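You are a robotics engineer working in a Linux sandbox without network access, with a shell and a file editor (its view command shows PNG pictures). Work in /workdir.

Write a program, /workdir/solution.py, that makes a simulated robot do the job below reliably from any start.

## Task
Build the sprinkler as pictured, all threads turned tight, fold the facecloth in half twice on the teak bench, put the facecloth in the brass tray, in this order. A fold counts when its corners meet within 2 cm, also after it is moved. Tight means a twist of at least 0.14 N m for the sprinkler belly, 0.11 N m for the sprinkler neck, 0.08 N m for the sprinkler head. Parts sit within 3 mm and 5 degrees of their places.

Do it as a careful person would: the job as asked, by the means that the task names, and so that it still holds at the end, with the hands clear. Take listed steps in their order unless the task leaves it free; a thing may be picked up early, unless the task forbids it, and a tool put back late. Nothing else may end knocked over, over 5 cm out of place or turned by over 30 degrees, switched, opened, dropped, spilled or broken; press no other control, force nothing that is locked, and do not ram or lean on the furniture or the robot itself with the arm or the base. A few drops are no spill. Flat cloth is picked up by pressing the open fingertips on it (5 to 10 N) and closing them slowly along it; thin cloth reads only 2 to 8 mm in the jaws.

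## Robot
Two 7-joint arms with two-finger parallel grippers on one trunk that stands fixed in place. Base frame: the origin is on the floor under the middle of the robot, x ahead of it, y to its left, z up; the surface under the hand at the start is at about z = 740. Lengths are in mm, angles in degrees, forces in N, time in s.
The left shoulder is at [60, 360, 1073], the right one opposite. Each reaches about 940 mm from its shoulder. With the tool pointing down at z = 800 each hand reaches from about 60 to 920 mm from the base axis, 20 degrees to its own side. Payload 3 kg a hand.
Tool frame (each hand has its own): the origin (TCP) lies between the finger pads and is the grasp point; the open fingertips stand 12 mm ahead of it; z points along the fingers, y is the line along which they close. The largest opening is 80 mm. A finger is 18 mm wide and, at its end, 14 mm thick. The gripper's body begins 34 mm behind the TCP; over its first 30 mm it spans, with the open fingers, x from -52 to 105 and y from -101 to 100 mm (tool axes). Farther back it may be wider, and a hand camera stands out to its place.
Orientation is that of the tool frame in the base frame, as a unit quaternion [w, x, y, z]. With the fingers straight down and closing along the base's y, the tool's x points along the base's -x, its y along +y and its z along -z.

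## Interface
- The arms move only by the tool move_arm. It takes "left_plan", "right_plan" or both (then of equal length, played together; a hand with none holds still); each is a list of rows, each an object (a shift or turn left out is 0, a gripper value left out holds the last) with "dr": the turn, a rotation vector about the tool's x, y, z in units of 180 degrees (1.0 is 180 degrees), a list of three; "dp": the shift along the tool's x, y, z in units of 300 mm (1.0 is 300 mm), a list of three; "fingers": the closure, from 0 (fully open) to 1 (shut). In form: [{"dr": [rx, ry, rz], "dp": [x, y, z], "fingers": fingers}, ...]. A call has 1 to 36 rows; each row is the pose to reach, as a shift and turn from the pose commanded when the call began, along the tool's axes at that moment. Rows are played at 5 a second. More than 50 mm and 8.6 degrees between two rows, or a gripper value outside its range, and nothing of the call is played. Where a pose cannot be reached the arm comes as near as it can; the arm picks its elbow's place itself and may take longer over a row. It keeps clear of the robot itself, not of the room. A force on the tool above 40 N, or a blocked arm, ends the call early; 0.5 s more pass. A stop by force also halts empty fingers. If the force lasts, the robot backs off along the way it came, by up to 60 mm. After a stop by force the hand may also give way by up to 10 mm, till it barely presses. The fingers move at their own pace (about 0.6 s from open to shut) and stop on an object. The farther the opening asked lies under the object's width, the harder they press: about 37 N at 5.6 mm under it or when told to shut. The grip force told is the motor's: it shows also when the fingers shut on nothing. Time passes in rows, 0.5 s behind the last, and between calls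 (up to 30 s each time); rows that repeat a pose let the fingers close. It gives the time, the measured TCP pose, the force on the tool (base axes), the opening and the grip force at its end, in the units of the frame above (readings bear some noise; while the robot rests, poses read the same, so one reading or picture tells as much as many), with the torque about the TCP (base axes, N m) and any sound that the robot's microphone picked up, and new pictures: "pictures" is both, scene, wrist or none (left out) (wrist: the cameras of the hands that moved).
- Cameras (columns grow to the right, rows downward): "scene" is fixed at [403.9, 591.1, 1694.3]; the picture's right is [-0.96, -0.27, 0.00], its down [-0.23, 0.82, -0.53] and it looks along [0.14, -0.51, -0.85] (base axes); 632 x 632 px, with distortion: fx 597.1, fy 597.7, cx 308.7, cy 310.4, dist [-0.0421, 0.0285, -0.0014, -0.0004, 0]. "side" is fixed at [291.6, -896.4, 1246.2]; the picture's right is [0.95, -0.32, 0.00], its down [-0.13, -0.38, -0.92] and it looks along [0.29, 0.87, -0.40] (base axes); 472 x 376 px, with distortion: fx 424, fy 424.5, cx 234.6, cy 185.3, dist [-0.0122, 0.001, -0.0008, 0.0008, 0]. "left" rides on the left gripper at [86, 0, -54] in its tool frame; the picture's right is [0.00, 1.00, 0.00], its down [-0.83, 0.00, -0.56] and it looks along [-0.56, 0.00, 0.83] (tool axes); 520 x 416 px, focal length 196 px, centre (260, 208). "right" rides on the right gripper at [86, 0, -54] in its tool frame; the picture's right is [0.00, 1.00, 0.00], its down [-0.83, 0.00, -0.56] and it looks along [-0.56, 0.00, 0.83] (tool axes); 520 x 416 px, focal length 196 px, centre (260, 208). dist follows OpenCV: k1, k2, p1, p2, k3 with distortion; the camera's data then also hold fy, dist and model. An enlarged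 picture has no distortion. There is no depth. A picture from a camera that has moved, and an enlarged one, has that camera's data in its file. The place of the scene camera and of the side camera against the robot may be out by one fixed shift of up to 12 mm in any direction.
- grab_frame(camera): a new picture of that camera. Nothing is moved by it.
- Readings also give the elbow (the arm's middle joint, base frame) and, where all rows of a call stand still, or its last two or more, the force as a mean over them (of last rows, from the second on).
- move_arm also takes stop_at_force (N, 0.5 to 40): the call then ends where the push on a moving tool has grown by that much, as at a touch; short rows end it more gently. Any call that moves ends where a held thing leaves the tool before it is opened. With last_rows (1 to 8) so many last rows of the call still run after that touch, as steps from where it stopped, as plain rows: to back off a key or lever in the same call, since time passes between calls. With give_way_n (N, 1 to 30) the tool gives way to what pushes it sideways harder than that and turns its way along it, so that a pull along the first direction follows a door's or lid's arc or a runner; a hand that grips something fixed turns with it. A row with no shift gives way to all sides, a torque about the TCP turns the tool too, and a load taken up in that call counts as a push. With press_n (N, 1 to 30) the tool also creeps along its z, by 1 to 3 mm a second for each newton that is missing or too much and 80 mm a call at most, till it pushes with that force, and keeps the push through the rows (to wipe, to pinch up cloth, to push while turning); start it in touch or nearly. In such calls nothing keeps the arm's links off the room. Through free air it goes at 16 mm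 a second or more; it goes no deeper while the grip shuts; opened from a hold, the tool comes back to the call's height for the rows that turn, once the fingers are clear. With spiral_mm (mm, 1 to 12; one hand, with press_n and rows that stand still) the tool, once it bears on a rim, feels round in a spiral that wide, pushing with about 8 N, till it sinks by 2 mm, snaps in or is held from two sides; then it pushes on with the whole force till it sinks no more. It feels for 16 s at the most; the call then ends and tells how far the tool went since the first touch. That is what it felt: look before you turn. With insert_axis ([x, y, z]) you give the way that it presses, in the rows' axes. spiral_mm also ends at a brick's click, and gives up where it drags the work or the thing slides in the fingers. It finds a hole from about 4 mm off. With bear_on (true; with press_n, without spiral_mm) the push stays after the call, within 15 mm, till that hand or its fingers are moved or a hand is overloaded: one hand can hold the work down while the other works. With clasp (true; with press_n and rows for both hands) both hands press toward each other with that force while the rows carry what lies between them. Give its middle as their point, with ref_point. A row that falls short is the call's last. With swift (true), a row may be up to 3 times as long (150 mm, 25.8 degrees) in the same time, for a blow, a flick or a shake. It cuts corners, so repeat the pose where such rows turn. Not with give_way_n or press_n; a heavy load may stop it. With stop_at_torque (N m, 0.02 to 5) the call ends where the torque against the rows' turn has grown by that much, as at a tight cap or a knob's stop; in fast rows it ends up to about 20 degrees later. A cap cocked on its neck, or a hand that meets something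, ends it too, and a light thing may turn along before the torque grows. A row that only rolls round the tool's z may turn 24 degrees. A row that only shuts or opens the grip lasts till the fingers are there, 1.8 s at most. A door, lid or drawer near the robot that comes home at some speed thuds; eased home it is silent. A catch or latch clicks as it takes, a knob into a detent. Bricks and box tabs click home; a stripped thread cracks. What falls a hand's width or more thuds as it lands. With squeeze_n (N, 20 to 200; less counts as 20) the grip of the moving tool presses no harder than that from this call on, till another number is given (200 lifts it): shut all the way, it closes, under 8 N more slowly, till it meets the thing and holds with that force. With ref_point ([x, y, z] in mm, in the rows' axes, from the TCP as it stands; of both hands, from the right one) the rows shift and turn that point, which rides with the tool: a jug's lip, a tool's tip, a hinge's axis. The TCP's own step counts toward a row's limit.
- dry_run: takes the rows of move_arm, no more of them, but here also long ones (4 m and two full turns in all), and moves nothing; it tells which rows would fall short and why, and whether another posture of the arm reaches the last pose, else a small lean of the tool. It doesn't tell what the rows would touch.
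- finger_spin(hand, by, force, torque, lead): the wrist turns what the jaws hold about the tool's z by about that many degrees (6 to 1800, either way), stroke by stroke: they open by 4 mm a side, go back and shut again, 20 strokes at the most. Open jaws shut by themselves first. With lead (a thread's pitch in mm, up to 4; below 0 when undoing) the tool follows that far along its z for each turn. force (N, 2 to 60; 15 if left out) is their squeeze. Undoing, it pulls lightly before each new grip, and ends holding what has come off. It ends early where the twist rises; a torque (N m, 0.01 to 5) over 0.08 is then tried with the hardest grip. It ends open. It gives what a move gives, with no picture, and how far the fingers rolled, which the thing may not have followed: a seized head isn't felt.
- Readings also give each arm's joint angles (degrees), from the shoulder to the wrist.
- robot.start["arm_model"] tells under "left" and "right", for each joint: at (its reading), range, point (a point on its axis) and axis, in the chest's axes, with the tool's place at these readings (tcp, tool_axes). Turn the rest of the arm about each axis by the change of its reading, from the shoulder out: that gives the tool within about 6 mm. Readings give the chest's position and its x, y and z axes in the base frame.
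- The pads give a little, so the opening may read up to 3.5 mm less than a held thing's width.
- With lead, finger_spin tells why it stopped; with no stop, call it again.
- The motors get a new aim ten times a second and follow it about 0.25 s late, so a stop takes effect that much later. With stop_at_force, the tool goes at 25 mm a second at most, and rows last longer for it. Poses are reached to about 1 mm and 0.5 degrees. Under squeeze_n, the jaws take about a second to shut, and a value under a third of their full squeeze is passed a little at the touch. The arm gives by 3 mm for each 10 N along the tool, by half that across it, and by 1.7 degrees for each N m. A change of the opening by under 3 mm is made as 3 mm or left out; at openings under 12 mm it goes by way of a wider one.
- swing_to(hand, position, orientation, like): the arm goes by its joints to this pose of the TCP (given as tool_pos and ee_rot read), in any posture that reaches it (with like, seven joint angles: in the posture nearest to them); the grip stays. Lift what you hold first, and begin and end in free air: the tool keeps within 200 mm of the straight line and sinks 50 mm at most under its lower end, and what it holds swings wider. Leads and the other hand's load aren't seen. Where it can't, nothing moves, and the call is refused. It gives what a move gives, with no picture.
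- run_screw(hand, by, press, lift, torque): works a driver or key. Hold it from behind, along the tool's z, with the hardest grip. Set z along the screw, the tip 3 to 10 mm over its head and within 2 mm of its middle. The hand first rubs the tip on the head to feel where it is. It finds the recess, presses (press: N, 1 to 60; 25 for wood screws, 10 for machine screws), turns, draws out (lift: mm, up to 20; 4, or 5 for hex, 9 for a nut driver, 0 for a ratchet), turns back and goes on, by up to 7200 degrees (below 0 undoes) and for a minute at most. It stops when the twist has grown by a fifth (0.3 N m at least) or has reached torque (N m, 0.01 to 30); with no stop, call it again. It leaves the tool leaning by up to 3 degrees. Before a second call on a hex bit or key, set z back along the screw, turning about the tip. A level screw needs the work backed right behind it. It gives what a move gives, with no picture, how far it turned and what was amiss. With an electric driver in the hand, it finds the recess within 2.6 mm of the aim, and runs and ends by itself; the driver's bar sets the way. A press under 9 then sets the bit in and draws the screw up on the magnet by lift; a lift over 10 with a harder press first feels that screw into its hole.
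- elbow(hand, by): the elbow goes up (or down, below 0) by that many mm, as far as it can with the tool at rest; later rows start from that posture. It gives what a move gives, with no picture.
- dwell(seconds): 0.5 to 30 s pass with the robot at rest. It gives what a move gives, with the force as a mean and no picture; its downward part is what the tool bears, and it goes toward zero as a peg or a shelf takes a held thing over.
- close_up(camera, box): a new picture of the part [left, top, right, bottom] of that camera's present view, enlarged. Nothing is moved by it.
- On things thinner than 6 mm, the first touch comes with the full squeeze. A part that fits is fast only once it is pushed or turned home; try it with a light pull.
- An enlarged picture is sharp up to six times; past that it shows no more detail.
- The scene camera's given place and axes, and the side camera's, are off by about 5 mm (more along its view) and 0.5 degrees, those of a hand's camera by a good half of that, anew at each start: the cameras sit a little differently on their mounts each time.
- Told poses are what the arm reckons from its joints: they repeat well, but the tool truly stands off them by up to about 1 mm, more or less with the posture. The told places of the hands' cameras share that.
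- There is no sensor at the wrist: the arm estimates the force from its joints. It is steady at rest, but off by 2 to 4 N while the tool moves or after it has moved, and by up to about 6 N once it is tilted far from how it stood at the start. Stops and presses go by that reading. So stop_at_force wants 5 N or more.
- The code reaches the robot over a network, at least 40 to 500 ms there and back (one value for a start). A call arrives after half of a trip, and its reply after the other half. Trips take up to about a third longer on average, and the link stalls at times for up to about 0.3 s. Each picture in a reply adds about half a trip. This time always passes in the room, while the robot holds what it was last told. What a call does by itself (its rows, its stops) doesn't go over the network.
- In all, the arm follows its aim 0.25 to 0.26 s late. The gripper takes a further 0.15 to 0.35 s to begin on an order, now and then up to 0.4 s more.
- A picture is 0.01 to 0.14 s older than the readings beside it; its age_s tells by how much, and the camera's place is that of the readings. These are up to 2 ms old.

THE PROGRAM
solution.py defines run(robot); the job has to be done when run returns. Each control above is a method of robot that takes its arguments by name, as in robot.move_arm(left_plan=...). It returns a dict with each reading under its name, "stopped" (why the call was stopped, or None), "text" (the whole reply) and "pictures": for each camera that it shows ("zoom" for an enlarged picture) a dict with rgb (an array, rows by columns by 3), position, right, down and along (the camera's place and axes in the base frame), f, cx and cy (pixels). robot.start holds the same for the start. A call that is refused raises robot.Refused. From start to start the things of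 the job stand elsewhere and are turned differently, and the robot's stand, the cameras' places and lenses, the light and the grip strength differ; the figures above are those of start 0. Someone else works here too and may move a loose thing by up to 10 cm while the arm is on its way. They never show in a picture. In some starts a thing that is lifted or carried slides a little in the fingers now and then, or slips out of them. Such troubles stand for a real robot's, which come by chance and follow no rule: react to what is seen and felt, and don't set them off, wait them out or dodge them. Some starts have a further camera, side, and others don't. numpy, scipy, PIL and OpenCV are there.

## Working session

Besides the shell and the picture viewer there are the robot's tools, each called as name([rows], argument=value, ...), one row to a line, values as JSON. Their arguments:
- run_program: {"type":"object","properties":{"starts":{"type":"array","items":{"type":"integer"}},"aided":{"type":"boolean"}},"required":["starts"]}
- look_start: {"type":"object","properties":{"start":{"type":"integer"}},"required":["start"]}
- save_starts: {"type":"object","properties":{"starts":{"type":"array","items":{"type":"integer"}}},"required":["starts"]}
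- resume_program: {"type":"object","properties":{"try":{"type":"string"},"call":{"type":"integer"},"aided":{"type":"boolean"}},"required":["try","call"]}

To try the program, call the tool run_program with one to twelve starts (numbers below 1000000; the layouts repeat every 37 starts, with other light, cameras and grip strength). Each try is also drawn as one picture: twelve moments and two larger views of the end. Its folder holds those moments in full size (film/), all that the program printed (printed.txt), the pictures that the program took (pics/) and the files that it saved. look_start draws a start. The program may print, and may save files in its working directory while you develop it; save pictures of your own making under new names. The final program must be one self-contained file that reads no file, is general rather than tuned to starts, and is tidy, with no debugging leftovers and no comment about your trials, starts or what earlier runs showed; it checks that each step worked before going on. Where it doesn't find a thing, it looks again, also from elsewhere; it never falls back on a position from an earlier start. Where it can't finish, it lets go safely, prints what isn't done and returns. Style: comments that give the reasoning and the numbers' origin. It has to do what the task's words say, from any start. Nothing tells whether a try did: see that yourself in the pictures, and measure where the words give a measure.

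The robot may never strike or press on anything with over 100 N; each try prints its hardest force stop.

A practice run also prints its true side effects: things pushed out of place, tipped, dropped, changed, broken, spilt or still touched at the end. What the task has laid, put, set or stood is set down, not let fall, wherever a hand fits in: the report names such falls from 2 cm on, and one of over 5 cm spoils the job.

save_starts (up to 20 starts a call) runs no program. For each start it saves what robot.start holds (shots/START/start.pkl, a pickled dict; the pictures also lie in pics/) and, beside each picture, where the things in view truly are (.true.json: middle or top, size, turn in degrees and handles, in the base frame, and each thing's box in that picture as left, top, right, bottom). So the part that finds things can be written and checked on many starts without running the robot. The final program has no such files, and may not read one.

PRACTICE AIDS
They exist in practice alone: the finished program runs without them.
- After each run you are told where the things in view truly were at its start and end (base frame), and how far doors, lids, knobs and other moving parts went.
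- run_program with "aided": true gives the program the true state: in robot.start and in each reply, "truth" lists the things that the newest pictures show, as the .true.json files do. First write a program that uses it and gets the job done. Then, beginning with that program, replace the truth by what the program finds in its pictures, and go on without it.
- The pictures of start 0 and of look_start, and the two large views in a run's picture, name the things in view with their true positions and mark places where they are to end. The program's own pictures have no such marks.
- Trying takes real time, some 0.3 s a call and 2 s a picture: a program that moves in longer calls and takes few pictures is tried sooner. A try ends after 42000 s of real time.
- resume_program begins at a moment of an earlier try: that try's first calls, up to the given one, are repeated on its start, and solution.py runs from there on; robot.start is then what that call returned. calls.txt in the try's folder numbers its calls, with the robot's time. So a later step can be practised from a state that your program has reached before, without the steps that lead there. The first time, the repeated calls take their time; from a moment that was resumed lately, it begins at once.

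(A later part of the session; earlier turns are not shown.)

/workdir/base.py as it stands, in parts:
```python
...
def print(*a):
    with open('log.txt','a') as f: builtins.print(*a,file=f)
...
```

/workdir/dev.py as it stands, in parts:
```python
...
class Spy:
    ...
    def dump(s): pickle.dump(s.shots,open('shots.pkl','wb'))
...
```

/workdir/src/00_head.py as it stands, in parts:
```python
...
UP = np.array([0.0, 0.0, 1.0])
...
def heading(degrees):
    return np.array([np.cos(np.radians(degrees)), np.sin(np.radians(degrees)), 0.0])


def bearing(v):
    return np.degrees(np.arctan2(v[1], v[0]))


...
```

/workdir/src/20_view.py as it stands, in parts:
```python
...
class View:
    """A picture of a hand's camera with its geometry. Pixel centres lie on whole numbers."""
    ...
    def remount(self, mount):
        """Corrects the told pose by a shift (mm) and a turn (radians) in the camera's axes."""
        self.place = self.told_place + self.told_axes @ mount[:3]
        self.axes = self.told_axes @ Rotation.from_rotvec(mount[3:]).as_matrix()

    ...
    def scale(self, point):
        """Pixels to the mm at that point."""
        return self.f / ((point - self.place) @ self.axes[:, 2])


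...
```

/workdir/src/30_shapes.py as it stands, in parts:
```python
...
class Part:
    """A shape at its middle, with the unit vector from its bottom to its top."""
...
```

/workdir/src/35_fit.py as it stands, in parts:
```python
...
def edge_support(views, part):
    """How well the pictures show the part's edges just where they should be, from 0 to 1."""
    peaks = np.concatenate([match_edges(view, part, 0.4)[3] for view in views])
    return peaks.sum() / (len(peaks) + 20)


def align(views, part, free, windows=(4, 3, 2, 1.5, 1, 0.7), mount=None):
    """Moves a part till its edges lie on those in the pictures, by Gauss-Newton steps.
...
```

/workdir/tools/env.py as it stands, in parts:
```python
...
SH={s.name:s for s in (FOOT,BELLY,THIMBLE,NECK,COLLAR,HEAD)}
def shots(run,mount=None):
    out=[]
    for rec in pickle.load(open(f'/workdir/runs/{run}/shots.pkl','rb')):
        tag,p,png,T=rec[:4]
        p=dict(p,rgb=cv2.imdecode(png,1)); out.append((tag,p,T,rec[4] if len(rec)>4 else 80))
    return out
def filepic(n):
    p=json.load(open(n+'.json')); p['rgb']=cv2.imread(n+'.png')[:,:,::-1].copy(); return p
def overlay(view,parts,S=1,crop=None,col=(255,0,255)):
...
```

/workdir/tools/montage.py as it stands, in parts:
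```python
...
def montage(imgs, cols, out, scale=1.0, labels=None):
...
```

```bash
cd /workdir; cat old/e1.py; echo ======; cat old/base.py | head -150; ls runs/020_start74 runs/020_start74/pics | head -60; cat shots/0/pics/*left*.true.json | head -150
```

```text
def pinch2(b,T,opening=40,press=7):
    f0=1-opening/80
    go2(b,{h:[(np.array([p[0],p[1],800.]),R)] for h,(p,R) in T.items()},fingers=f0)
    go2(b,{h:[(np.array([p[0],p[1],766.]),R)] for h,(p,R) in T.items()},fingers=f0)
    r=b.last=b.r.move_arm(**{h+'_plan':[{'fingers':f0}]*6 for h in T},press_n=press); print(*[brief(r,h) for h in T],extra(r))
    r=b.last=b.r.move_arm(**{h+'_plan':[{'fingers':f} for f in np.linspace(f0,1,8).tolist()+[1,1,1,1]] for h in T},press_n=press); print(*[brief(r,h) for h in T],extra(r))

def run(robot):
    b=Bot(robot); h='right'
    T={t['name']:t for t in robot.start['truth']}
    C=np.array(T['facecloth']['own_corners'])
    tray=np.array(T['brass tray']['centre']); x0=T['teak bench']['top'][0]-390; yR=T['teak bench']['top'][1]-647
    ty=np.radians(T['brass tray']['yaw']+90); yL=tray[1]-105*np.cos(ty)-140*abs(np.sin(ty))
    cen=np.array(T['facecloth']['centre'])
    d=C[1]-cen; a=np.degrees(np.arctan2(d[1],d[0]))-50   # hem direction
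    Rz=rot([0,0,1],a)
    p=C[1]+Rz@np.array([-13,-12,0])
    R=down(a-45)
    b.go(h,[p[0],p[1],900],R,fingers=0.5)
    pinch2(b,{h:(p,R)})
    b.go(h,[cen[0],cen[1],1000],R,step=25)
    yc=(yL+yR)/2
    P=np.array([x0+220,yL-130,1290])
    az=-90; u=hdir(az); yaw=0
    b.go(h,P,down(yaw),step=25); 
    b.go('left',P-u*230-Z*190,down(-60))
    C=corners(b); print('rel',((C-P)@rot([0,0,1],yaw)).astype(int).tolist())
    yaw+=wrap(az+180-azim(C[2]-P))
    b.go(h,P,down(yaw),astep=5); print('yaw',yaw)
    Rl=frame(u,-np.cross(u,Z))
    b.go('left',P-u*260-Z*250,down(-60))
    b.go('left',P-u*230-Z*330,Rl); print(brief(b.last,'left'),extra(b.last),b.last['left_joint angles'])
    C=corners(b)
    g=C[2]+u*12+Z*12
    b.go('left',g-u*80,Rl); print(brief(b.last,'left'),extra(b.last))
    C=corners(b); g=C[2]+u*12+Z*12
    b.go('left',g,Rl,step=20); 
    grip(b,['left'],1,8); print(brief(b.last,'left'))
    # stretch
    e=hdir(-20); s=np.cross(e,Z)
    A=np.array([x0+90,yL-35,740]); B=A+e*350
    Rr=b.pose('right')[1]
    Rl2=down(-20); Rr2=down(160)
    H=1060
    go2(b,{'left':[(g+Z*100-u*100,frame(u-Z,-np.cross(u,Z))),(A+Z*(H-740),Rl2)],'right':[(P-Z*120+[60,0,0],down(yaw+80)),(B+Z*(H-740),Rr2)]},step=25,astep=6)
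    print(brief(b.last,'left'),brief(b.last,'right'),b.last['left_joint angles'],b.last['right_joint angles']); C=corners(b)
    robot.grab_frame(camera='side')
    def at(sv,hv,tilt=0): return {'left':(A+s*sv+Z*hv,rot(e,-tilt)@Rl2),'right':(B+s*sv+Z*hv,Rr2)}
    def path(pts,**kw):
        w=[at(*q) for q in pts]; return go2(b,{k:[x[k] for x in w] for k in('left','right')},**kw)
    path([(-40,280),(165,110,25)],step=15)
    print(brief(b.last,'left'),brief(b.last,'right')); C=corners(b)
    path([(110,40,15)],step=15)
    grip(b,['left','right'],0.4,5)
    path([(60,140)]); C=corners(b)
    def look(n,C):
        b.go('left',[400,150,1100],None)
        b.go('right',[x0+200,yc,1080],None); b.go('right',[x0+200,yc,1080],down(80)); b.go('right',[x0+200,yc,1080],down(0)); oshot(b,'right',n,x0,yc,C)
    look('o_1',C)
    e2=unit((C[0]-C[3])*[1,1,0]); s2=np.cross(e2,Z); R2=down(azim(e2))
    b.go('right',C[0]+Z*200,R2)
    b.go('left',C[3]+Z*200,R2)
    pinch2(b,{'left':(C[3]+e2*13+s2*10,R2),'right':(C[0]-e2*13+s2*10,R2)},opening=34)
    L=np.linalg.norm(C[0]-C[3])-26; print('L',L)
    B=A+e*(L-4); Rr2=Rl2
    path([(40,40),(80,200),(20,300),(-40,290)],step=20); C=corners(b); robot.grab_frame(camera='side')
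    path([(-30,255),(165,110,25)],step=15); C=corners(b)
    A=C[2]+e*13; B=C[1]-e*15; A[2]=B[2]=740
    path([(110,110,15),(40,55),(8,24)],step=15); C=corners(b)
    robot.grab_frame(camera='side')
    grip(b,['left','right'],0.5,5)
    path([(-10,100)]); C=corners(b)
    look('o_2',C)
    # second fold
    e2=unit((C[0]-C[3])*[1,1,0]); s2=np.cross(e2,Z); R2=down(azim(e2)+90)
    far=(C[0]+C[1])/2+s2*58; near=(C[2]+C[3])/2+s2*58; far[2]=near[2]=740
    b.go(h,far+Z*150,R2)
    pinch2(b,{h:(far-e2*12,R2)},opening=40)
    go2(b,{h:[(far-e2*40+Z*60,R2),((far+near)/2+Z*165,R2),(near+e2*50+Z*65,R2),(near+e2*8+Z*30,R2)]},step=15); C=corners(b)
    robot.grab_frame(camera='side')
    grip(b,[h],0.5,5); b.go(h,near-e2*10+Z*120); C=corners(b)
    look('o_3',C)
    near=C.mean(0)+s2*55; near[2]=740
    b.go(h,near+Z*150,R2)
    pinch2(b,{h:(near+e2*12,R2)},opening=50)
    go2(b,{h:[(near+e2*30+Z*60,R2),(near+e2*100+Z*260,R2)]},step=15); C=corners(b)
    robot.grab_frame(camera='side')
    ta=T['brass tray']['yaw']+90; t=hdir(ta); R3=down(ta+90); tc=np.array([tray[0],tray[1],744])
    go2(b,{h:[(tc+t*100+Z*250,R3),(tc+t*90+Z*205,R3),(tc-t*60+Z*60,R3),(tc-t*85+Z*30,R3)]},step=15); C=corners(b)
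    grip(b,[h],0.5,5); b.go(h,tc-t*95+Z*120); C=corners(b)
    b.go(h,tc-t*50+Z*280,down(0)); oshot(b,h,'o_4',x0,tray[1],C)
======
import numpy as np, cv2, pickle, json
from scipy.spatial.transform import Rotation as Rot

def unit(v):
    v=np.asarray(v,float); return v/np.linalg.norm(v)
def quat2R(q): return Rot.from_quat([q[1],q[2],q[3],q[0]]).as_matrix()
def R2quat(R):
    q=Rot.from_matrix(R).as_quat(); return [float(q[3]),float(q[0]),float(q[1]),float(q[2])]
def rot(axis,deg): return Rot.from_rotvec(unit(axis)*np.radians(deg)).as_matrix()
DOWN=np.array([[-1.,0,0],[0,1,0],[0,0,-1]])
def down(yaw=0): return rot([0,0,1],yaw)@DOWN
def frame(z,y):
    z=unit(z); y=np.asarray(y,float); y=unit(y-z*(y@z)); return np.column_stack([np.cross(y,z),y,z])

class Bot:
    def __init__(s,robot):
        s.r=robot; s.last=robot.start; s.n=0
        s.cmd={h:(np.array(s.last[h+'_tool_pos']),quat2R(s.last[h+'_ee_rot'])) for h in('left','right')}
    def pose(s,h): return np.array(s.last[h+'_tool_pos']),quat2R(s.last[h+'_ee_rot'])
    def rows(s,h,poses,fingers=None):
        p0,R0=s.pose(h); out=[]
        for p,R in poses:
            r={'dp':list(map(float,R0.T@(p-p0)/300)),'dr':list(map(float,Rot.from_matrix(R0.T@R).as_rotvec()/np.pi))}
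            if fingers is not None: r['fingers']=fingers
            out.append(r)
        return out
    def path(s,h,p,R=None,step=40,astep=8):
        p0,R0=s.pose(h); p=np.asarray(p,float)
        if R is None: R=R0
        rv=Rot.from_matrix(R0.T@R).as_rotvec()
        n=int(max(1,np.ceil(np.linalg.norm(p-p0)/step),np.ceil(np.degrees(np.linalg.norm(rv))/astep)))
        return [(p0+(p-p0)*k/n,R0@Rot.from_rotvec(rv*k/n).as_matrix()) for k in range(1,n+1)]
    def go(s,h,p,R=None,fingers=None,step=40,astep=8,**kw):
        P=s.path(h,p,R,step,astep)
        for i in range(0,len(P),36):
            s.last=s.r.move_arm(**{h+'_plan':s.rows(h,P[i:i+36],fingers)},**kw)
            if s.last['stopped']: print('stopped',s.last['stopped']); break
        return s.last
    def save(s,name,pic):
        cv2.imwrite(name+'.png',pic['rgb'][:,:,::-1])
        json.dump({k:(v.tolist() if hasattr(v,'tolist') else v) for k,v in pic.items() if k!='rgb'},open(name+'.json','w'))
    def truth(s,name):
        for t in s.last.get('truth') or s.r.start['truth']:
            if t['name']==name: return t

def project(pic,P):
    P=np.asarray(P,float)-pic['position']
    z=P@pic['along']; x=P@pic['right']/z; y=P@pic['down']/z
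    if 'dist' in pic:
        k1,k2,p1,p2,k3=pic['dist']; r2=x*x+y*y; g=1+k1*r2+k2*r2*r2+k3*r2**3
        x,y=x*g+2*p1*x*y+p2*(r2+2*x*x),y*g+p1*(r2+2*y*y)+2*p2*x*y
    return np.stack([pic['cx']+pic['f']*x,pic['cy']+pic.get('fy',pic['f'])*y],-1)
CAM_P=np.array([86,0,-54.]); CAM_A=unit([-0.5626,0,0.8267])
def campic(p,R):
    return dict(position=p+R@CAM_P,right=R@np.array([0,1,0.]),along=R@CAM_A,down=R@np.cross(CAM_A,[0,1,0]),f=195.8,cx=260.,cy=208.)
def zoom_at(b,h,P,mag):
    u,v=project(campic(*b.pose(h)),P); w,hh=260/mag,208/mag
    u=np.clip(u,w,520-w); v=np.clip(v,hh,416-hh)
    return b.r.close_up(camera=h,box=[float(u-w),float(v-hh),float(u+w),float(v+hh)])['pictures']['zoom']
def brief(r,h):
    return '%s t=%.1f pos=%s F=%s T=%s w=%.1f g=%.1f stop=%s'%(h,r['time_s'],r[h+'_tool_pos'],r[h+'_contact_force'],r[h+'_ft_torque'],r[h+'_grip_width'],r[h+'_finger_force'],r['stopped'])
def extra(r):
    std=('time_s','left_','right_','chest','left joints','right joints')
    return [l for l in r['text'].split('\n') if not l.startswith(std)]
def cloth(b):
    r=b.r.grab_frame(camera='scene')
    for t in r['truth']:
        if t['name']=='facecloth': return t
def go2(b,targets,fingers=None,step=40,astep=8,**kw):
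    """targets: {hand:[(p,R),...]} same number of waypoints"""
    cur={h:b.pose(h) for h in targets}; P={h:[] for h in targets}
    for k in range(len(next(iter(targets.values())))):
        n=1; seg={}
        for h in targets:
            p,R=targets[h][k]; p=np.asarray(p,float); p0,R0=cur[h]
            if R is None: R=R0
            rv=Rot.from_matrix(R0.T@R).as_rotvec(); seg[h]=(p0,R0,p,rv); cur[h]=(p,R)
            n=int(max(n,np.ceil(np.linalg.norm(p-p0)/step),np.ceil(np.degrees(np.linalg.norm(rv))/astep)))
        for h,(p0,R0,p,rv) in seg.items():
            P[h]+=[(p0+(p-p0)*i/n,R0@Rot.from_rotvec(rv*i/n).as_matrix()) for i in range(1,n+1)]
    N=len(P[h])
    for i in range(0,N,36):
        b.last=b.r.move_arm(**{h+'_plan':b.rows(h,P[h][i:i+36],fingers) for h in P},**kw)
        if b.last['stopped']: print('stopped',b.last['stopped']); break
    if extra(b.last): print(extra(b.last))
    return b.last
def pinch(b,h,p,R,opening=40,press=7,ztop=800):
    f0=1-opening/80
    z=R[:,2]; p=np.array([p[0],p[1],755.])
    b.go(h,p-z*(ztop-755)/-z[2],R,fingers=f0)
    b.go(h,p-z*15,R)
    r=b.go(h,p+z*12,R,stop_at_force=6)
    r=b.last=b.r.move_arm(**{h+'_plan':[{'fingers':f} for f in np.linspace(f0,1,8).tolist()+[1,1]]},press_n=press); print(brief(r,h),extra(r))
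def grip(b,hs,f,n=3):
    b.last=b.r.move_arm(**{h+'_plan':[{'fingers':f}]*n for h in hs})
def corners(b):
    c=cloth(b); C=np.array(c['own_corners']); print('corners',C.astype(int).tolist(),'open',c['lies_open'],'top',c['top_z']); return C
import builtins
def print(*a):
    with open('log.txt','a') as f: builtins.print(*a,file=f)
def oshot(b,h,name,x0,yc,C=None,res=1.0,z=745):
    pic=b.r.grab_frame(camera=h)['pictures'][h]
    xs=np.arange(x0+540,x0,-res); ys=np.arange(yc+200,yc-200,-res)
    X,Y=np.meshgrid(xs,ys,indexing='ij')
    uv=project(pic,np.stack([X,Y,np.full_like(X,z)],-1)).astype(np.float32)
    im=cv2.remap(pic['rgb'][:,:,::-1],uv[...,0]-0.5,uv[...,1]-0.5,cv2.INTER_CUBIC)
    for j,q in enumerate(C if C is not None else []):
        u=(int((yc+200-q[1])/res),int((x0+540-q[0])/res)); cv2.circle(im,u,2,(255,0,0),-1); cv2.putText(im,str(j),u,0,0.5,(255,255,0),1)
    cv2.imwrite(name+'.png',im)
def hdir(az): return np.array([np.cos(np.radians(az)),np.sin(np.radians(az)),0])
def azim(v): return np.degrees(np.arctan2(v[1],v[0]))
def wrap(a): return (a+180)%360-180
Z=np.array([0,0,1.])
runs/020_start74:
calls.txt
film
film.png
log.txt
pics
printed.txt
shots.pkl
solution.py

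runs/020_start74/pics:
000_left.json
000_left.png
000_right.json
000_right.png
000_scene.json
000_scene.png
000_side.json
000_side.png
002_left.json
002_left.png
004_left.json
004_left.png
005_zoom.json
005_zoom.png
006_zoom.json
006_zoom.png
007_zoom.json
007_zoom.png
008_zoom.json
008_zoom.png
011_left.json
011_left.png
012_zoom.json
012_zoom.png
013_zoom.json
013_zoom.png
014_zoom.json
014_zoom.png
015_zoom.json
015_zoom.png
017_zoom.json
017_zoom.png
020_zoom.json
020_zoom.png
022_zoom.json
022_zoom.png
025_zoom.json
025_zoom.png
030_zoom.json
030_zoom.png
032_zoom.json
032_zoom.png
035_zoom.json
035_zoom.png
037_zoom.json
037_zoom.png
039_zoom.json
039_zoom.png
042_zoom.json
{"time_s": 0.0, "things": [{"name": "sprinkler foot", "centre": [561.0, 246.0, 769.0], "size": [72.0, 72.0, 38.0], "yaw": -93.0, "tilt": 0, "foot_top_z": [750.0, 788.0], "box": [249, 139, 293, 181]}, {"name": "sieve thimble", "centre": [386.0, 296.0, 752.0], "size": [20.0, 20.0, 24.0], "yaw": -10.0, "tilt": 0, "foot_top_z": [740.0, 764.0], "box": [310, 3, 328, 27]}, {"name": "petal collar", "centre": [432.0, 211.0, 755.0], "size": [29.0, 29.0, 10.0], "yaw": 95.0, "tilt": 0, "foot_top_z": [750.0, 760.0], "box": [234, 50, 258, 79]}, {"name": "sprinkler belly", "centre": [661.0, 228.0, 776.0], "size": [57.0, 57.0, 72.0], "yaw": -63.0, "tilt": 99, "foot_top_z": [732.0, 819.0], "box": [243, 198, 276, 235]}, {"name": "sprinkler neck", "centre": [553.0, 377.0, 804.0], "size": [31.0, 31.0, 108.0], "yaw": -93.0, "tilt": 0, "foot_top_z": [750.0, 858.0], "box": [341, 146, 389, 190]}, {"name": "sprinkler head", "centre": [491.0, 414.0, 763.0], "size": [26.0, 26.0, 26.0], "yaw": 14.0, "tilt": 0, "foot_top_z": [750.0, 776.0], "box": [380, 106, 405, 127]}, {"name": "facecloth", "centre": [634.0, -340.0, 760.0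], "corners": [[515.0, -354.0, 746.0], [699.0, -423.0, 761.0], [755.0, -381.0, 755.0], [580.0, -236.0, 763.0]], "top_z": 799.0, "own_corners": [[616.0, -240.0, 772.0], [704.0, -246.0, 743.0], [710.0, -295.0, 743.0], [515.0, -354.0, 746.0]], "lies_open": 0.29, "box": [0, 191, 36, 235]}, {"name": "teak bench", "top": [733.0, 178.0, 740.0], "size": [1295.0, 780.0], "yaw": -90.0}, {"name": "towel tray", "top": [544.0, -3.0, 744.0], "size": [204.0, 274.0], "yaw": -78.0}, {"name": "sprinkler board", "centre": [544.0, 309.0, 745.0], "size": [220.0, 300.0, 10.0], "yaw": -93.0, "tilt": 0, "foot_top_z": [740.0, 750.0], "box": [242, 20, 423, 225]}, {"name": "brass tray", "centre": [544.0, -3.0, 749.0], "size": [210.0, 280.0, 18.0], "yaw": -78.0, "tilt": 0, "foot_top_z": [740.0, 758.0], "box": [0, 21, 205, 228]}, {"name": "sprinkler leaflet", "centre": [873.0, 217.0, 873.0], "size": [420.0, 193.0, 265.0], "yaw": -99.0, "tilt": 0, "foot_top_z": [740.0, 1005.0], "box": [140, 239, 362, 377]}]}
```

View /workdir/start0/pics/000_scene.png

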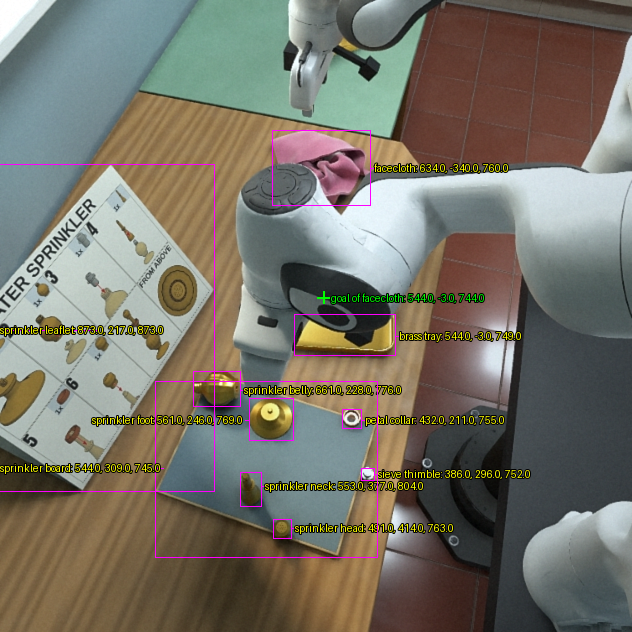

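```bash
cd /workdir; cat tools/montage.py tools/prof.py; sed -n '/^@guarded/,$p' runs/020_start74/solution.py; cat > /tmp/a.py <<'E'
exec(open('/workdir/tools/env.py').read())
for r in ('020_start74',):
    S=shots(r)
    for tag,p,T,o in S: print(tag,p['rgb'].shape,round(p['f']),np.round(p['position']),np.round(p['along'],2))
E
python3 /tmp/a.py
```

```text
import sys, cv2, numpy as np
def montage(imgs, cols, out, scale=1.0, labels=None):
    h=max(i.shape[0] for i in imgs); w=max(i.shape[1] for i in imgs)
    rows=(len(imgs)+cols-1)//cols
    M=np.zeros((rows*h,cols*w,3),np.uint8)
    for k,i in enumerate(imgs):
        i=i.copy()
        if labels: cv2.putText(i,str(labels[k]),(4,20),0,0.6,(0,255,255),2)
        M[k//cols*h:k//cols*h+i.shape[0],k%cols*w:k%cols*w+i.shape[1]]=i
    if scale!=1: M=cv2.resize(M,None,fx=scale,fy=scale,interpolation=cv2.INTER_AREA if scale<1 else cv2.INTER_CUBIC)
    cv2.imwrite(out,M)
if __name__=='__main__':
    out,cols,scale=sys.argv[1],int(sys.argv[2]),float(sys.argv[3])
    fs=sys.argv[4:]
    montage([cv2.imread(f) for f in fs],cols,out,scale,[f.split('/')[-3]+'/'+f.split('/')[-1][:-4] if f.count('/')>1 else f for f in fs])
import numpy as np, cv2, json, sys
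sys.path.insert(0,'/workdir/tools')
PROF={
'foot':[(0,35),(1,36),(3,36),(9,22),(17,11),(21,10.5),(26,15),(30,15),(30,3.8),(38,3.8)],
'belly':[(0,15),(4,16),(14,25),(26,28.5),(38,27),(56,12),(60,9.5),(62,10),(72,10)],
'neck':[(0,15.5),(12,15.5),(22,12),(58,6),(60,9.5),(62,9.5),(64,5.5),(101,5.5),(101,4),(108,4)],
'head':[(0,9.3),(7,9.3),(14,13),(20,13),(26,8)],
'collar':[(0,14.5),(10,14.5)],
'thimble':[(0,6),(1,6.7),(14,6.7),(14,10),(16,10),(16,7),(23,7),(24,6.3)],
}
def loadpic(n):
    p=json.load(open(n+'.json')); p={k:(np.array(v) if isinstance(v,list) else v) for k,v in p.items()}; p['bgr']=cv2.imread(n+'.png'); return p
def proj(pic,P):
    P=np.asarray(P,float)-pic['position']; z=P@pic['along']
    return np.stack([pic['cx']+pic['f']*(P@pic['right'])/z,pic['cy']+pic['f']*(P@pic['down'])/z],-1)
def draw(pic,prof,base,axis,S=2,off=(0,0)):
    axis=np.array(axis,float); a=np.cross(axis,[0.3,0.5,0.1]); a/=np.linalg.norm(a); b=np.cross(axis,a)
    t=np.linspace(0,2*np.pi,64); ring=np.cos(t)[:,None]*a+np.sin(t)[:,None]*b
    im=cv2.resize(pic['bgr'],None,fx=S,fy=S,interpolation=cv2.INTER_CUBIC); m=np.zeros(im.shape[:2],np.uint8)
    C=[(proj(pic,base+axis*z+ring*r)+off)*S for z,r in prof]
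    for c0,c1 in zip(C,C[1:]): cv2.fillConvexPoly(m,cv2.convexHull((np.vstack([c0,c1])*16).astype(np.int32)),255,shift=4)
    cs,_=cv2.findContours(m,cv2.RETR_LIST,cv2.CHAIN_APPROX_NONE)
    for c in cs:
        for q in c[::3,0]: im[q[1],q[0]]=(255,0,255)
    for c in C:
        for q in c[::1]:
            if 0<=q[0]<im.shape[1]-1 and 0<=q[1]<im.shape[0]-1: cv2.circle(im,(int(q[0]),int(q[1])),0,(255,255,0),-1)
    return im
if __name__=='__main__':
    pos={'foot':(474,288),'thimble':(413,395),'collar':(382,302),'belly':(586,361),'neck':(490,371),'head':(347,400)}
    # measure: print ray distance r,z for hand-read silhouette points
    for n in pos:
        pic=loadpic('/workdir/runs/012_start27/z_'+n)
        im=draw(pic,PROF[n],np.array([*pos[n],750.]),[0,0,1])
        cv2.imwrite(f'/workdir/v/p_{n}.png',cv2.rotate(im[:,200:840],cv2.ROTATE_180))
first (416, 520, 3) 196 [ 361.  280. 1165.] [ 0.33 -0.   -0.94]
wide0 (416, 520, 3) 196 [ 402.  178. 1110.] [ 0.38  0.01 -0.93]
tile0 (416, 520, 3) 592 [ 402.  178. 1110.] [ 0.38  0.   -0.93]
tile0 (416, 520, 3) 594 [ 402.  178. 1110.] [ 0.38  0.   -0.93]
tile0 (416, 520, 3) 856 [ 402.  178. 1110.] [ 0.38  0.   -0.93]
tile0 (416, 520, 3) 785 [ 402.  178. 1110.] [ 0.38  0.   -0.93]
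wide1 (416, 520, 3) 196 [ 402.  440. 1111.] [ 0.38 -0.   -0.93]
tile1 (416, 520, 3) 594 [ 402.  440. 1111.] [ 0.38 -0.   -0.93]
tile1 (416, 520, 3) 592 [ 402.  439. 1111.] [ 0.38 -0.   -0.93]
tile1 (416, 520, 3) 783 [ 402.  439. 1111.] [ 0.38 -0.   -0.93]
tile1 (416, 520, 3) 856 [ 402.  439. 1111.] [ 0.38 -0.   -0.93]
calib (416, 520, 3) 850 [547. 160. 944.] [ 0.1   0.55 -0.83]
calib (416, 520, 3) 1126 [ 476.  262. 1044.] [ 0.55 -0.1  -0.83]
calib (416, 520, 3) 848 [576. 330. 945.] [-0.1  -0.55 -0.83]
calib (416, 520, 3) 1046 [ 647.  232. 1014.] [-0.56  0.09 -0.83]
belly (416, 520, 3) 800 [515. 148. 943.] [ 0.56 -0.   -0.83]
belly (416, 520, 3) 805 [516. 308. 944.] [ 0.56 -0.   -0.83]
belly (416, 520, 3) 714 [575. 228. 944.] [ 0.56 -0.   -0.83]
neck (416, 520, 3) 506 [407. 297. 944.] [ 0.56 -0.   -0.83]
neck (416, 520, 3) 518 [406. 456. 945.] [ 0.56 -0.   -0.83]
neck (416, 520, 3) 412 [468. 379. 944.] [ 0.56  0.   -0.83]
thimble (416, 520, 3) 1174 [240. 214. 943.] [ 0.56  0.   -0.83]
thimble (416, 520, 3) 1174 [240. 376. 945.] [ 0.56 -0.   -0.83]
thimble (416, 520, 3) 1174 [301. 296. 943.] [ 0.56  0.   -0.83]
collar (416, 520, 3) 1175 [287. 131. 945.] [ 0.56 -0.   -0.83]
collar (416, 520, 3) 1174 [286. 291. 944.] [ 0.56 -0.   -0.83]
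collar (416, 520, 3) 1174 [346. 212. 945.] [ 0.56  0.   -0.83]
head (416, 520, 3) 1175 [346. 333. 945.] [ 0.56  0.   -0.83]
head (416, 520, 3) 1174 [345. 494. 943.] [ 0.57 -0.   -0.82]
head (416, 520, 3) 1174 [406. 415. 945.] [ 0.56 -0.   -0.83]
```

```bash
cd /workdir; cat runs/020_start74/solution.py | sed -n '/dev hooks/,$p' | tail -40; cat > /tmp/a.py <<'E'
exec(open('/workdir/tools/env.py').read())
ims=[]
for r in ('020_start74','020_start75','020_start77','020_start78'):
    S=shots(r)
    for tag,p,T,o in S:
        if tag in('first','wide0','wide1'): ims.append(p['rgb'][:,:,::-1])
montage(ims,3,'/workdir/v/a.png',0.9)
E
python3 /tmp/a.py
```

```text
class Spy:
    def __init__(s,robot): s.robot=robot; s.start=robot.start; s.Refused=robot.Refused; s.truth={}; s.shots=[]; s.tag=''; s.note(robot.start)
    def note(s,r):
        for t in r.get('truth') or []: s.truth[t['name'].split()[-1] if t['name']!='towel tray' else 'towel']=t
    def __getattr__(s,name):
        f=getattr(s.robot,name)
        def call(**kw):
            r=f(**kw); s.note(r)
            if name in('grab_frame','close_up'):
                for p in r['pictures'].values():
                    s.shots.append((s.tag,{k:v for k,v in p.items() if k!='rgb'},cv2.imencode('.png',p['rgb'])[1],dict(s.truth)))
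            elif name!='dry_run':
                e=[x for x in extra(r) if 'changed by as much' not in x]
                if e: log('   !',r.get('time_s'),e)
            return r
        return call
    def dump(s): pickle.dump(s.shots,open('shots.pkl','wb'))
def cube(c,r): return np.array(c,float)+np.array(list(itertools.product((-r,r),repeat=3)))
def run(robot):
    R=Spy(robot); A=Arms(R); E=Eyes(A); h='left'
    p=A.pose(h); A.move(h,at_height(p,max(p[2],1060)),pose_at([430,280,1090],0,15))
    R.tag='first'; E.whole(h)
    B=np.array(R.truth['board']['centre'])
    for k,dy in enumerate((-130,130)):
        A.move(h,pose_at([B[0]-70,B[1]+dy,1040],0,12))
        R.tag='wide%d'%k; E.whole(h)
        for sx in(-1,1):
            for sy in(-1,1):
                R.tag='tile%d'%k; E.closer(h,np.array([[B[0]-30+sx*a,B[1]+sy*b,745] for a in(-5,215) for b in(-5,225)]))
    F=np.array(R.truth['foot']['centre']); R.tag='calib'
    for yaw,z in((80,890),(-10,990),(-100,890),(-190,960)):
        A.move(h,pose_at([F[0],F[1],z],yaw)); E.closer(h,F+np.array([[x,y,z] for x in(-42,42) for y in(-42,42) for z in(-20,0)]))
    A.move(h,pose_at([F[0],F[1],890],0))
    for n,r in(('belly',40),('neck',55),('thimble',20),('collar',20),('head',20)):
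        for dx,dy in((-60,-80),(-60,80),(0,0)):
            c=np.array(R.truth[n]['centre']); R.tag=n
            A.move(h,pose_at([c[0]+dx,c[1]+dy,890])); E.closer(h,cube(c,r))
    log(A.reaches(h,pose_at([400,300,900],-120,40),pose_at([900,300,900],-120,40)))
    log(A.reaches(h,pose_at([400,300,900],-120,10)))
    R.dump()
```

View /workdir/v/a.png

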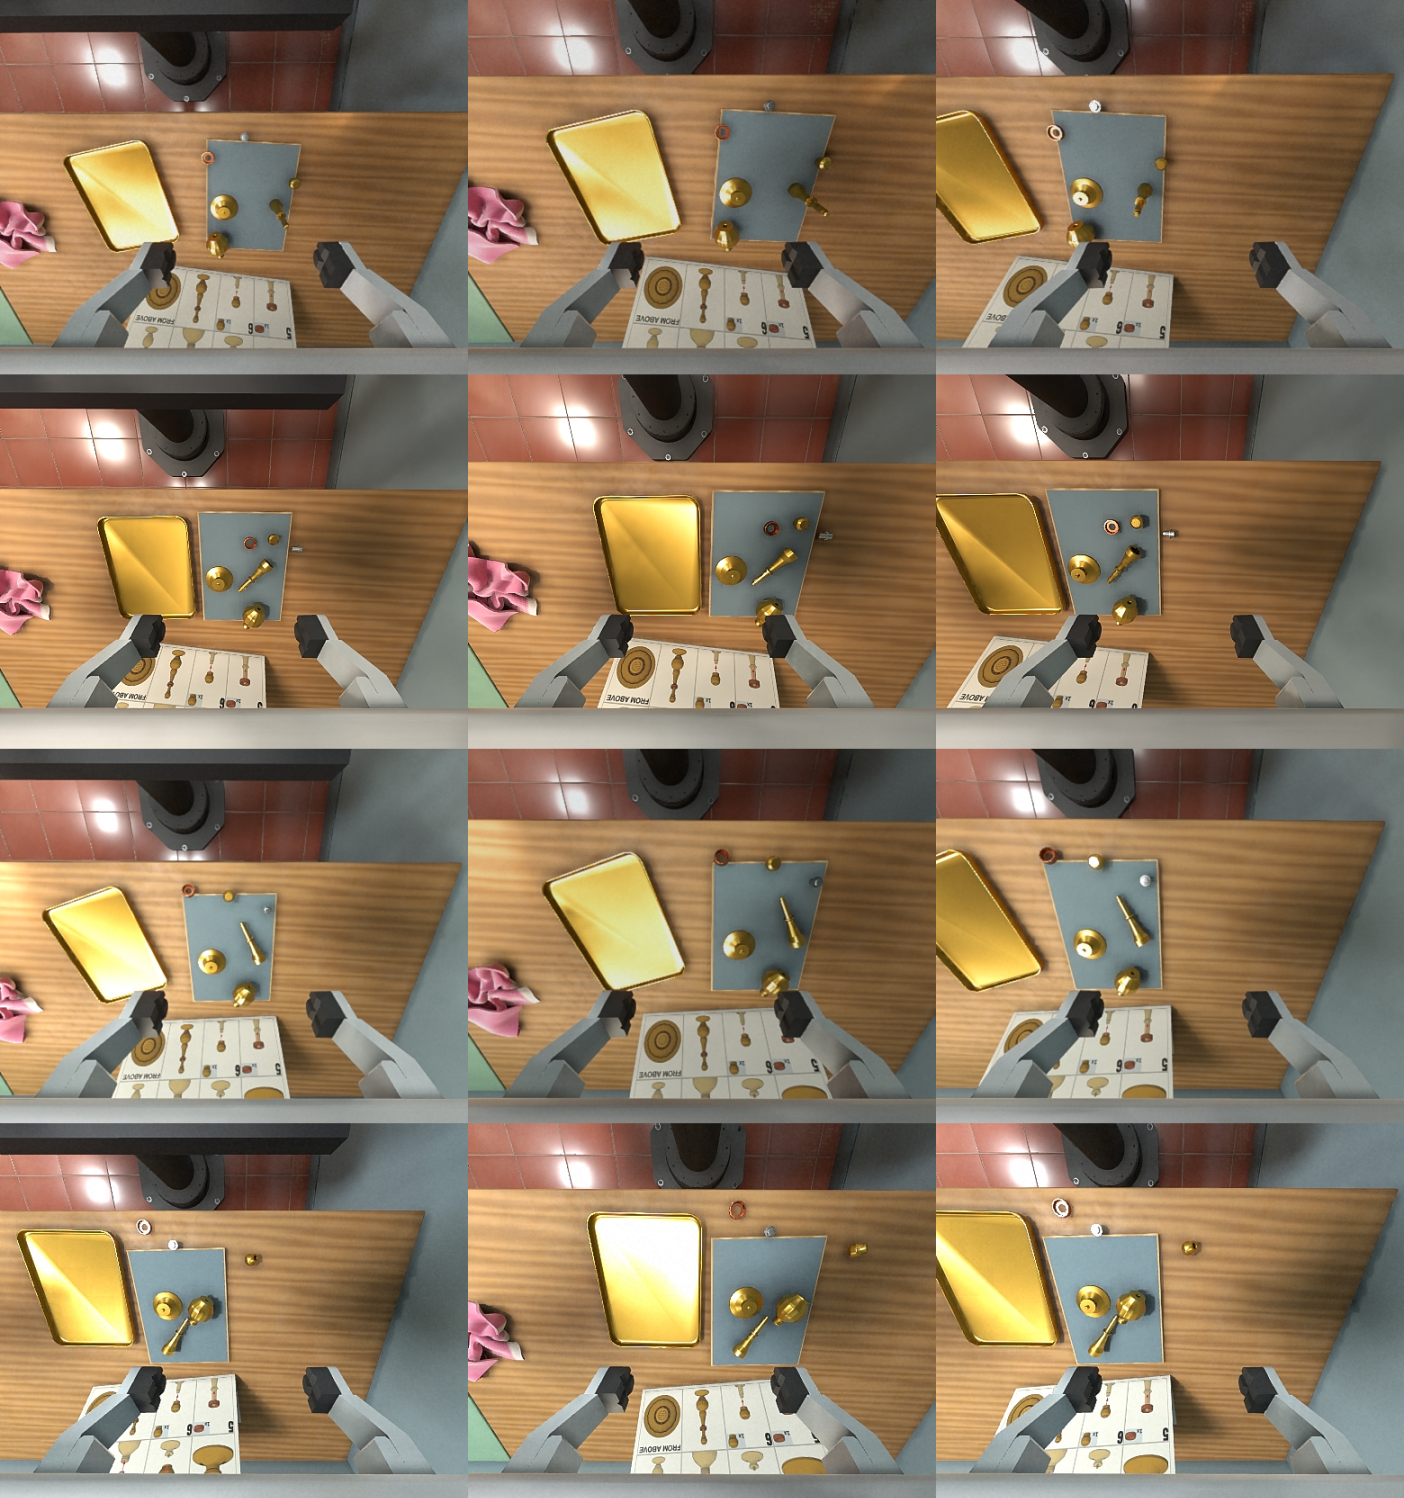

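```bash
cd /workdir
cat > /tmp/a.py <<'E'
exec(open('/workdir/tools/env.py').read())
pos={'foot':(474,288),'thimble':(413,395),'collar':(382,302),'belly':(586,361),'neck':(490,371),'head':(347,400)}
ims=[]
for n in ('belly','neck','head','thimble','collar','foot'):
    v=View(filepic('/workdir/runs/012_start27/z_'+n),np.zeros(6),80)
    s=SH[n]; p=Part(s,[*pos[n],750+s.height/2])
    p=align([v],p,(4,4,4,0),windows=(5,4,3,2,1.5,1))
    im=overlay(v,[p],S=3,crop=560)
    ims.append(cv2.rotate(im,cv2.ROTATE_180)); print(n,p.centre.round(1),v.scale(p.centre),v.place,edge_support([v],p))
montage(ims,3,'/workdir/v/a.png',0.9)
E
python3 /tmp/a.py
```

```text
belly [584.4 360.6 782.3] 2.987986834507141 [585.2 532.8 817.5] 0.44843787
neck [489.3 370.  800.8] 2.646852570138064 [489.1 542.1 818.5] 0.45701712
head [343.8 405.7 763.7] 7.883336382051519 [294.6 543.  804.5] 0.3588434
thimble [411.6 389.9 757.3] 7.205808904866734 [411.7 548.2 804.2] 0.49058405
collar [383.2 305.  750.8] 7.184339739689387 [329.9 158.5 804. ] 0.5582535
foot [474.8 291.9 764.6] 3.343933273428086 [413.7 126.4 803.6] 0.5585728
```

View /workdir/v/a.png

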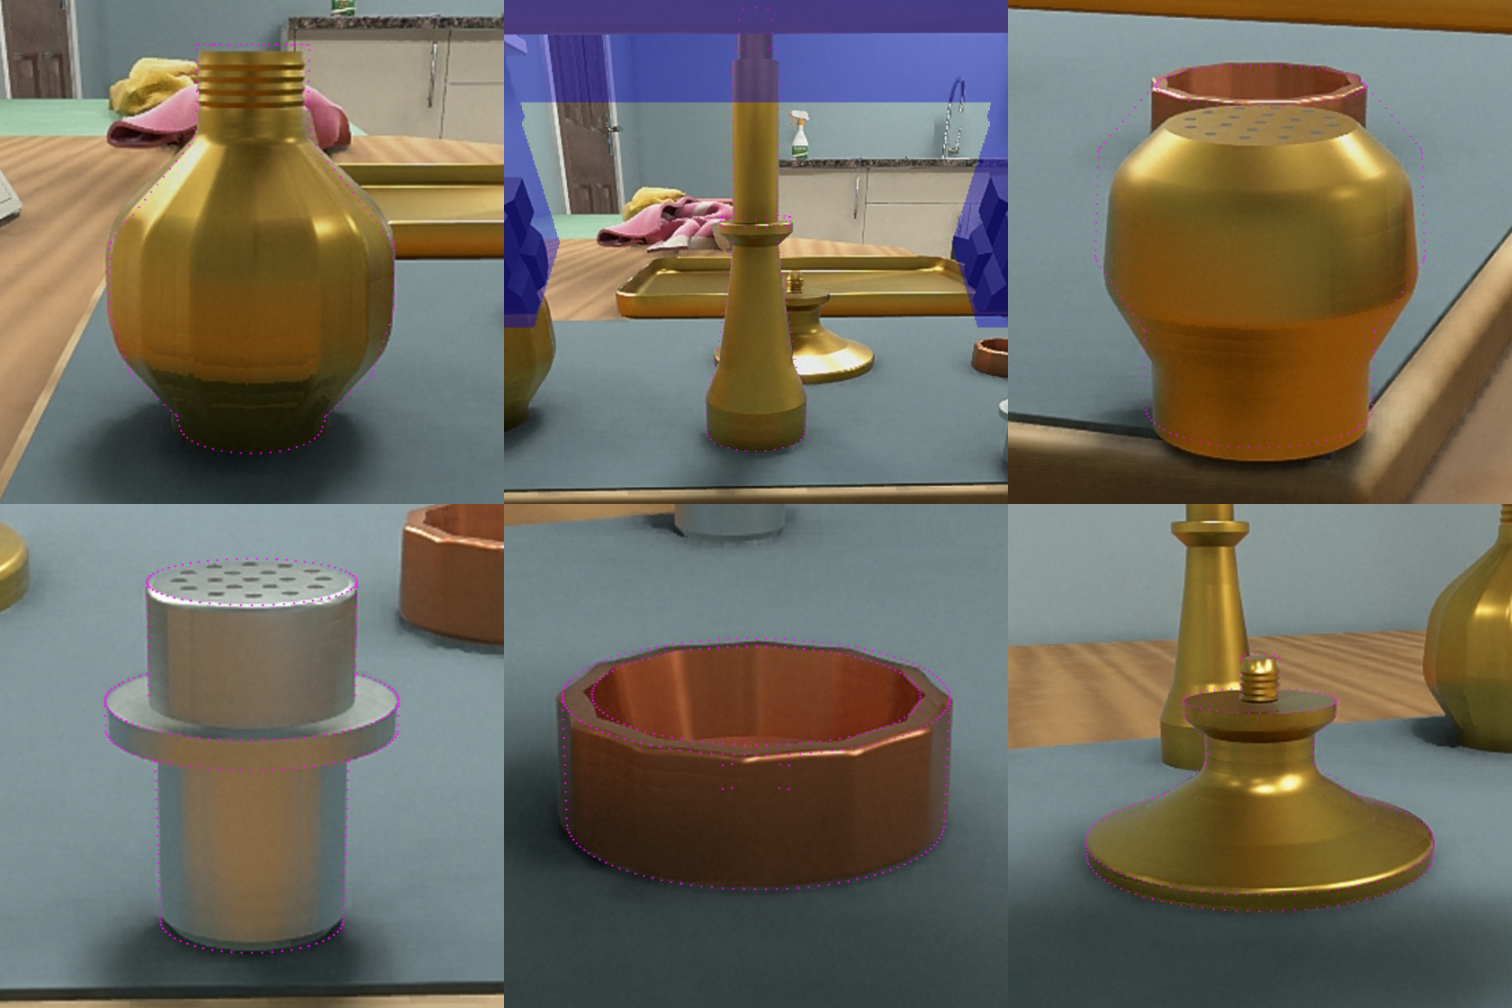

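```bash
cd /workdir; cat > tools/refine.py <<'E'
exec(open('/workdir/tools/env.py').read())
def calib(S):
    V=[View(p,np.zeros(6),80) for tag,p,T,o in S if tag=='calib']
    F=Part(FOOT,S[0][2]['foot']['centre']); m=np.zeros(6)
    align(V,F,(5,5,0,0),windows=(8,6,4,3,2,1.5,1,0.7,0.7),mount=m); return m
def best_pose(V,s,t):
    c=[]
    for az in ([0] if t['tilt'] in(0,180) else range(0,360,15)):
        ax=np.sin(np.radians(t['tilt']))*heading(az)+np.cos(np.radians(t['tilt']))*UP
        p=align(V,Part(s,t['centre'],ax),(2,2,2,0 if t['tilt'] in(0,180) else 8),windows=(3,2,1.5,1,0.7)); c.append((edge_support(V,p),p))
    return max(c,key=lambda q:q[0])
if __name__=='__main__':
    D={n:[] for n in SH}
    for r in ('020_start74','020_start75','020_start77','020_start78'):
        S=shots(r); m=calib(S)
        for n in SH:
            V=[View(p,m,80) for tag,p,T,o in S if tag==(n if n!='foot' else 'calib')]
            t=[T for tag,p,T,o in S if tag==(n if n!='foot' else 'calib')][0][n]
            e,p=best_pose(V,SH[n],t); D[n].append((V,p))
            print(r,n,round(e,2),(p.centre-t['centre']).round(1),round(p.tilt),t['tilt'],round(bearing(p.axis)),t['yaw'])
    pos={'foot':(474,288),'thimble':(413,395),'collar':(382,302),'belly':(586,361),'neck':(490,371),'head':(347,400)}
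    V={n:View(filepic('/workdir/runs/012_start27/z_'+n),np.zeros(6),80) for n in pos}
    m=np.zeros(6); P={n:Part(SH[n],[*pos[n],750+SH[n].height/2]) for n in pos}
    align([V['foot']],P['foot'],(0.3,0.3,0,0),windows=(6,4,3,2,1.5,1,0.7),mount=m); print(m)
    for n in pos:
        V[n].remount(m); p=align([V[n]],P[n],(1,1,1,0),windows=(2,1.5,1,0.7)); print(n,(p.centre-P[n].centre).round(1)); D[n].append(([V[n]],p))
    pickle.dump({n:[(V,(p.centre,p.axis)) for V,p in D[n]] for n in D},open('/tmp/D.pkl','wb'))
    ims=[]
    for n in SH:
        for V,p in D[n]: ims.append(overlay(V[0],[p],S=2,crop=300))
    montage(ims,5,'/workdir/v/a.png')
E
python3 tools/refine.py
```

```text
020_start74 foot 0.66 [-0.8  0.3  0. ] 0 0 69 -93.0
020_start74 belly 0.32 [-1.4 -0.2  1.1] 100 99 12 -63.0
020_start74 thimble 0.58 [-1.4  0.   1.8] 0 0 -125 -10.0
020_start74 neck 0.56 [-2.1 -0.1  0.8] 0 0 -131 -93.0
020_start74 collar 0.6 [-1.3  0.9  1.5] 0 0 -149 95.0
020_start74 head 0.57 [-2.4  0.5  2.5] 0 0 3 14.0
020_start75 foot 0.67 [-0.4  0.1 -0. ] 0 0 71 -90.0
020_start75 belly 0.34 [-1.3  0.3  1.1] 100 99 -26 -99.0
020_start75 thimble 0.49 [-1.3  0.   0.5] 75 76 90 -124.0
020_start75 neck 0.6 [-0.6 -0.3  0.9] 95 96 -41 -41.0
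020_start75 collar 0.63 [-0.9 -0.8  0.8] 0 0 179 81.0
020_start75 head 0.6 [-2.2 -0.7  1.2] 0 0 84 63.0
020_start77 foot 0.67 [-1.   0.4 -0. ] 0 0 60 83.0
020_start77 belly 0.33 [-0.7  0.5  0.5] 100 99 -28 -102.0
020_start77 thimble 0.41 [-1.5 -0.3  1.8] 0 0 91 -24.0
020_start77 neck 0.6 [-0.2 -0.3  0.4] 96 96 -154 -154.0
020_start77 collar 0.6 [-1.7 -0.4  1.7] 27 27 180 -55.0
020_start77 head 0.61 [-1.6  0.   1.2] 0 0 121 -143.0
020_start78 foot 0.68 [-0.4 -0.6  0. ] 0 0 -109 -73.0
020_start78 belly 0.43 [-2.1 -0.3  1.9] 100 99 -32 -107.0
020_start78 thimble 0.55 [-0.7 -0.9  0.9] 0 0 127 -178.0
020_start78 neck 0.61 [-0.3 -0.5  0.9] 96 96 146 146.0
020_start78 collar 0.6 [-1.3 -0.7  1.1] 0 0 -25 -83.0
020_start78 head 0.53 [-1.7 -0.5 -0.2] 135 134 -63 179.0
[-5.57883670e-01  2.07033292e+00 -5.75530907e+00 -9.64639329e-04
  3.47104212e-04  1.34530678e-03]
foot [ 0.1  0.2 -0.1]
thimble [-0.6 -0.2 -0.1]
collar [ 0.6 -0.1 -0.1]
belly [-0.9  0.3 -0.3]
neck [-1.2 -0.2 -0.5]
head [-2.   0.3  0.2]
```

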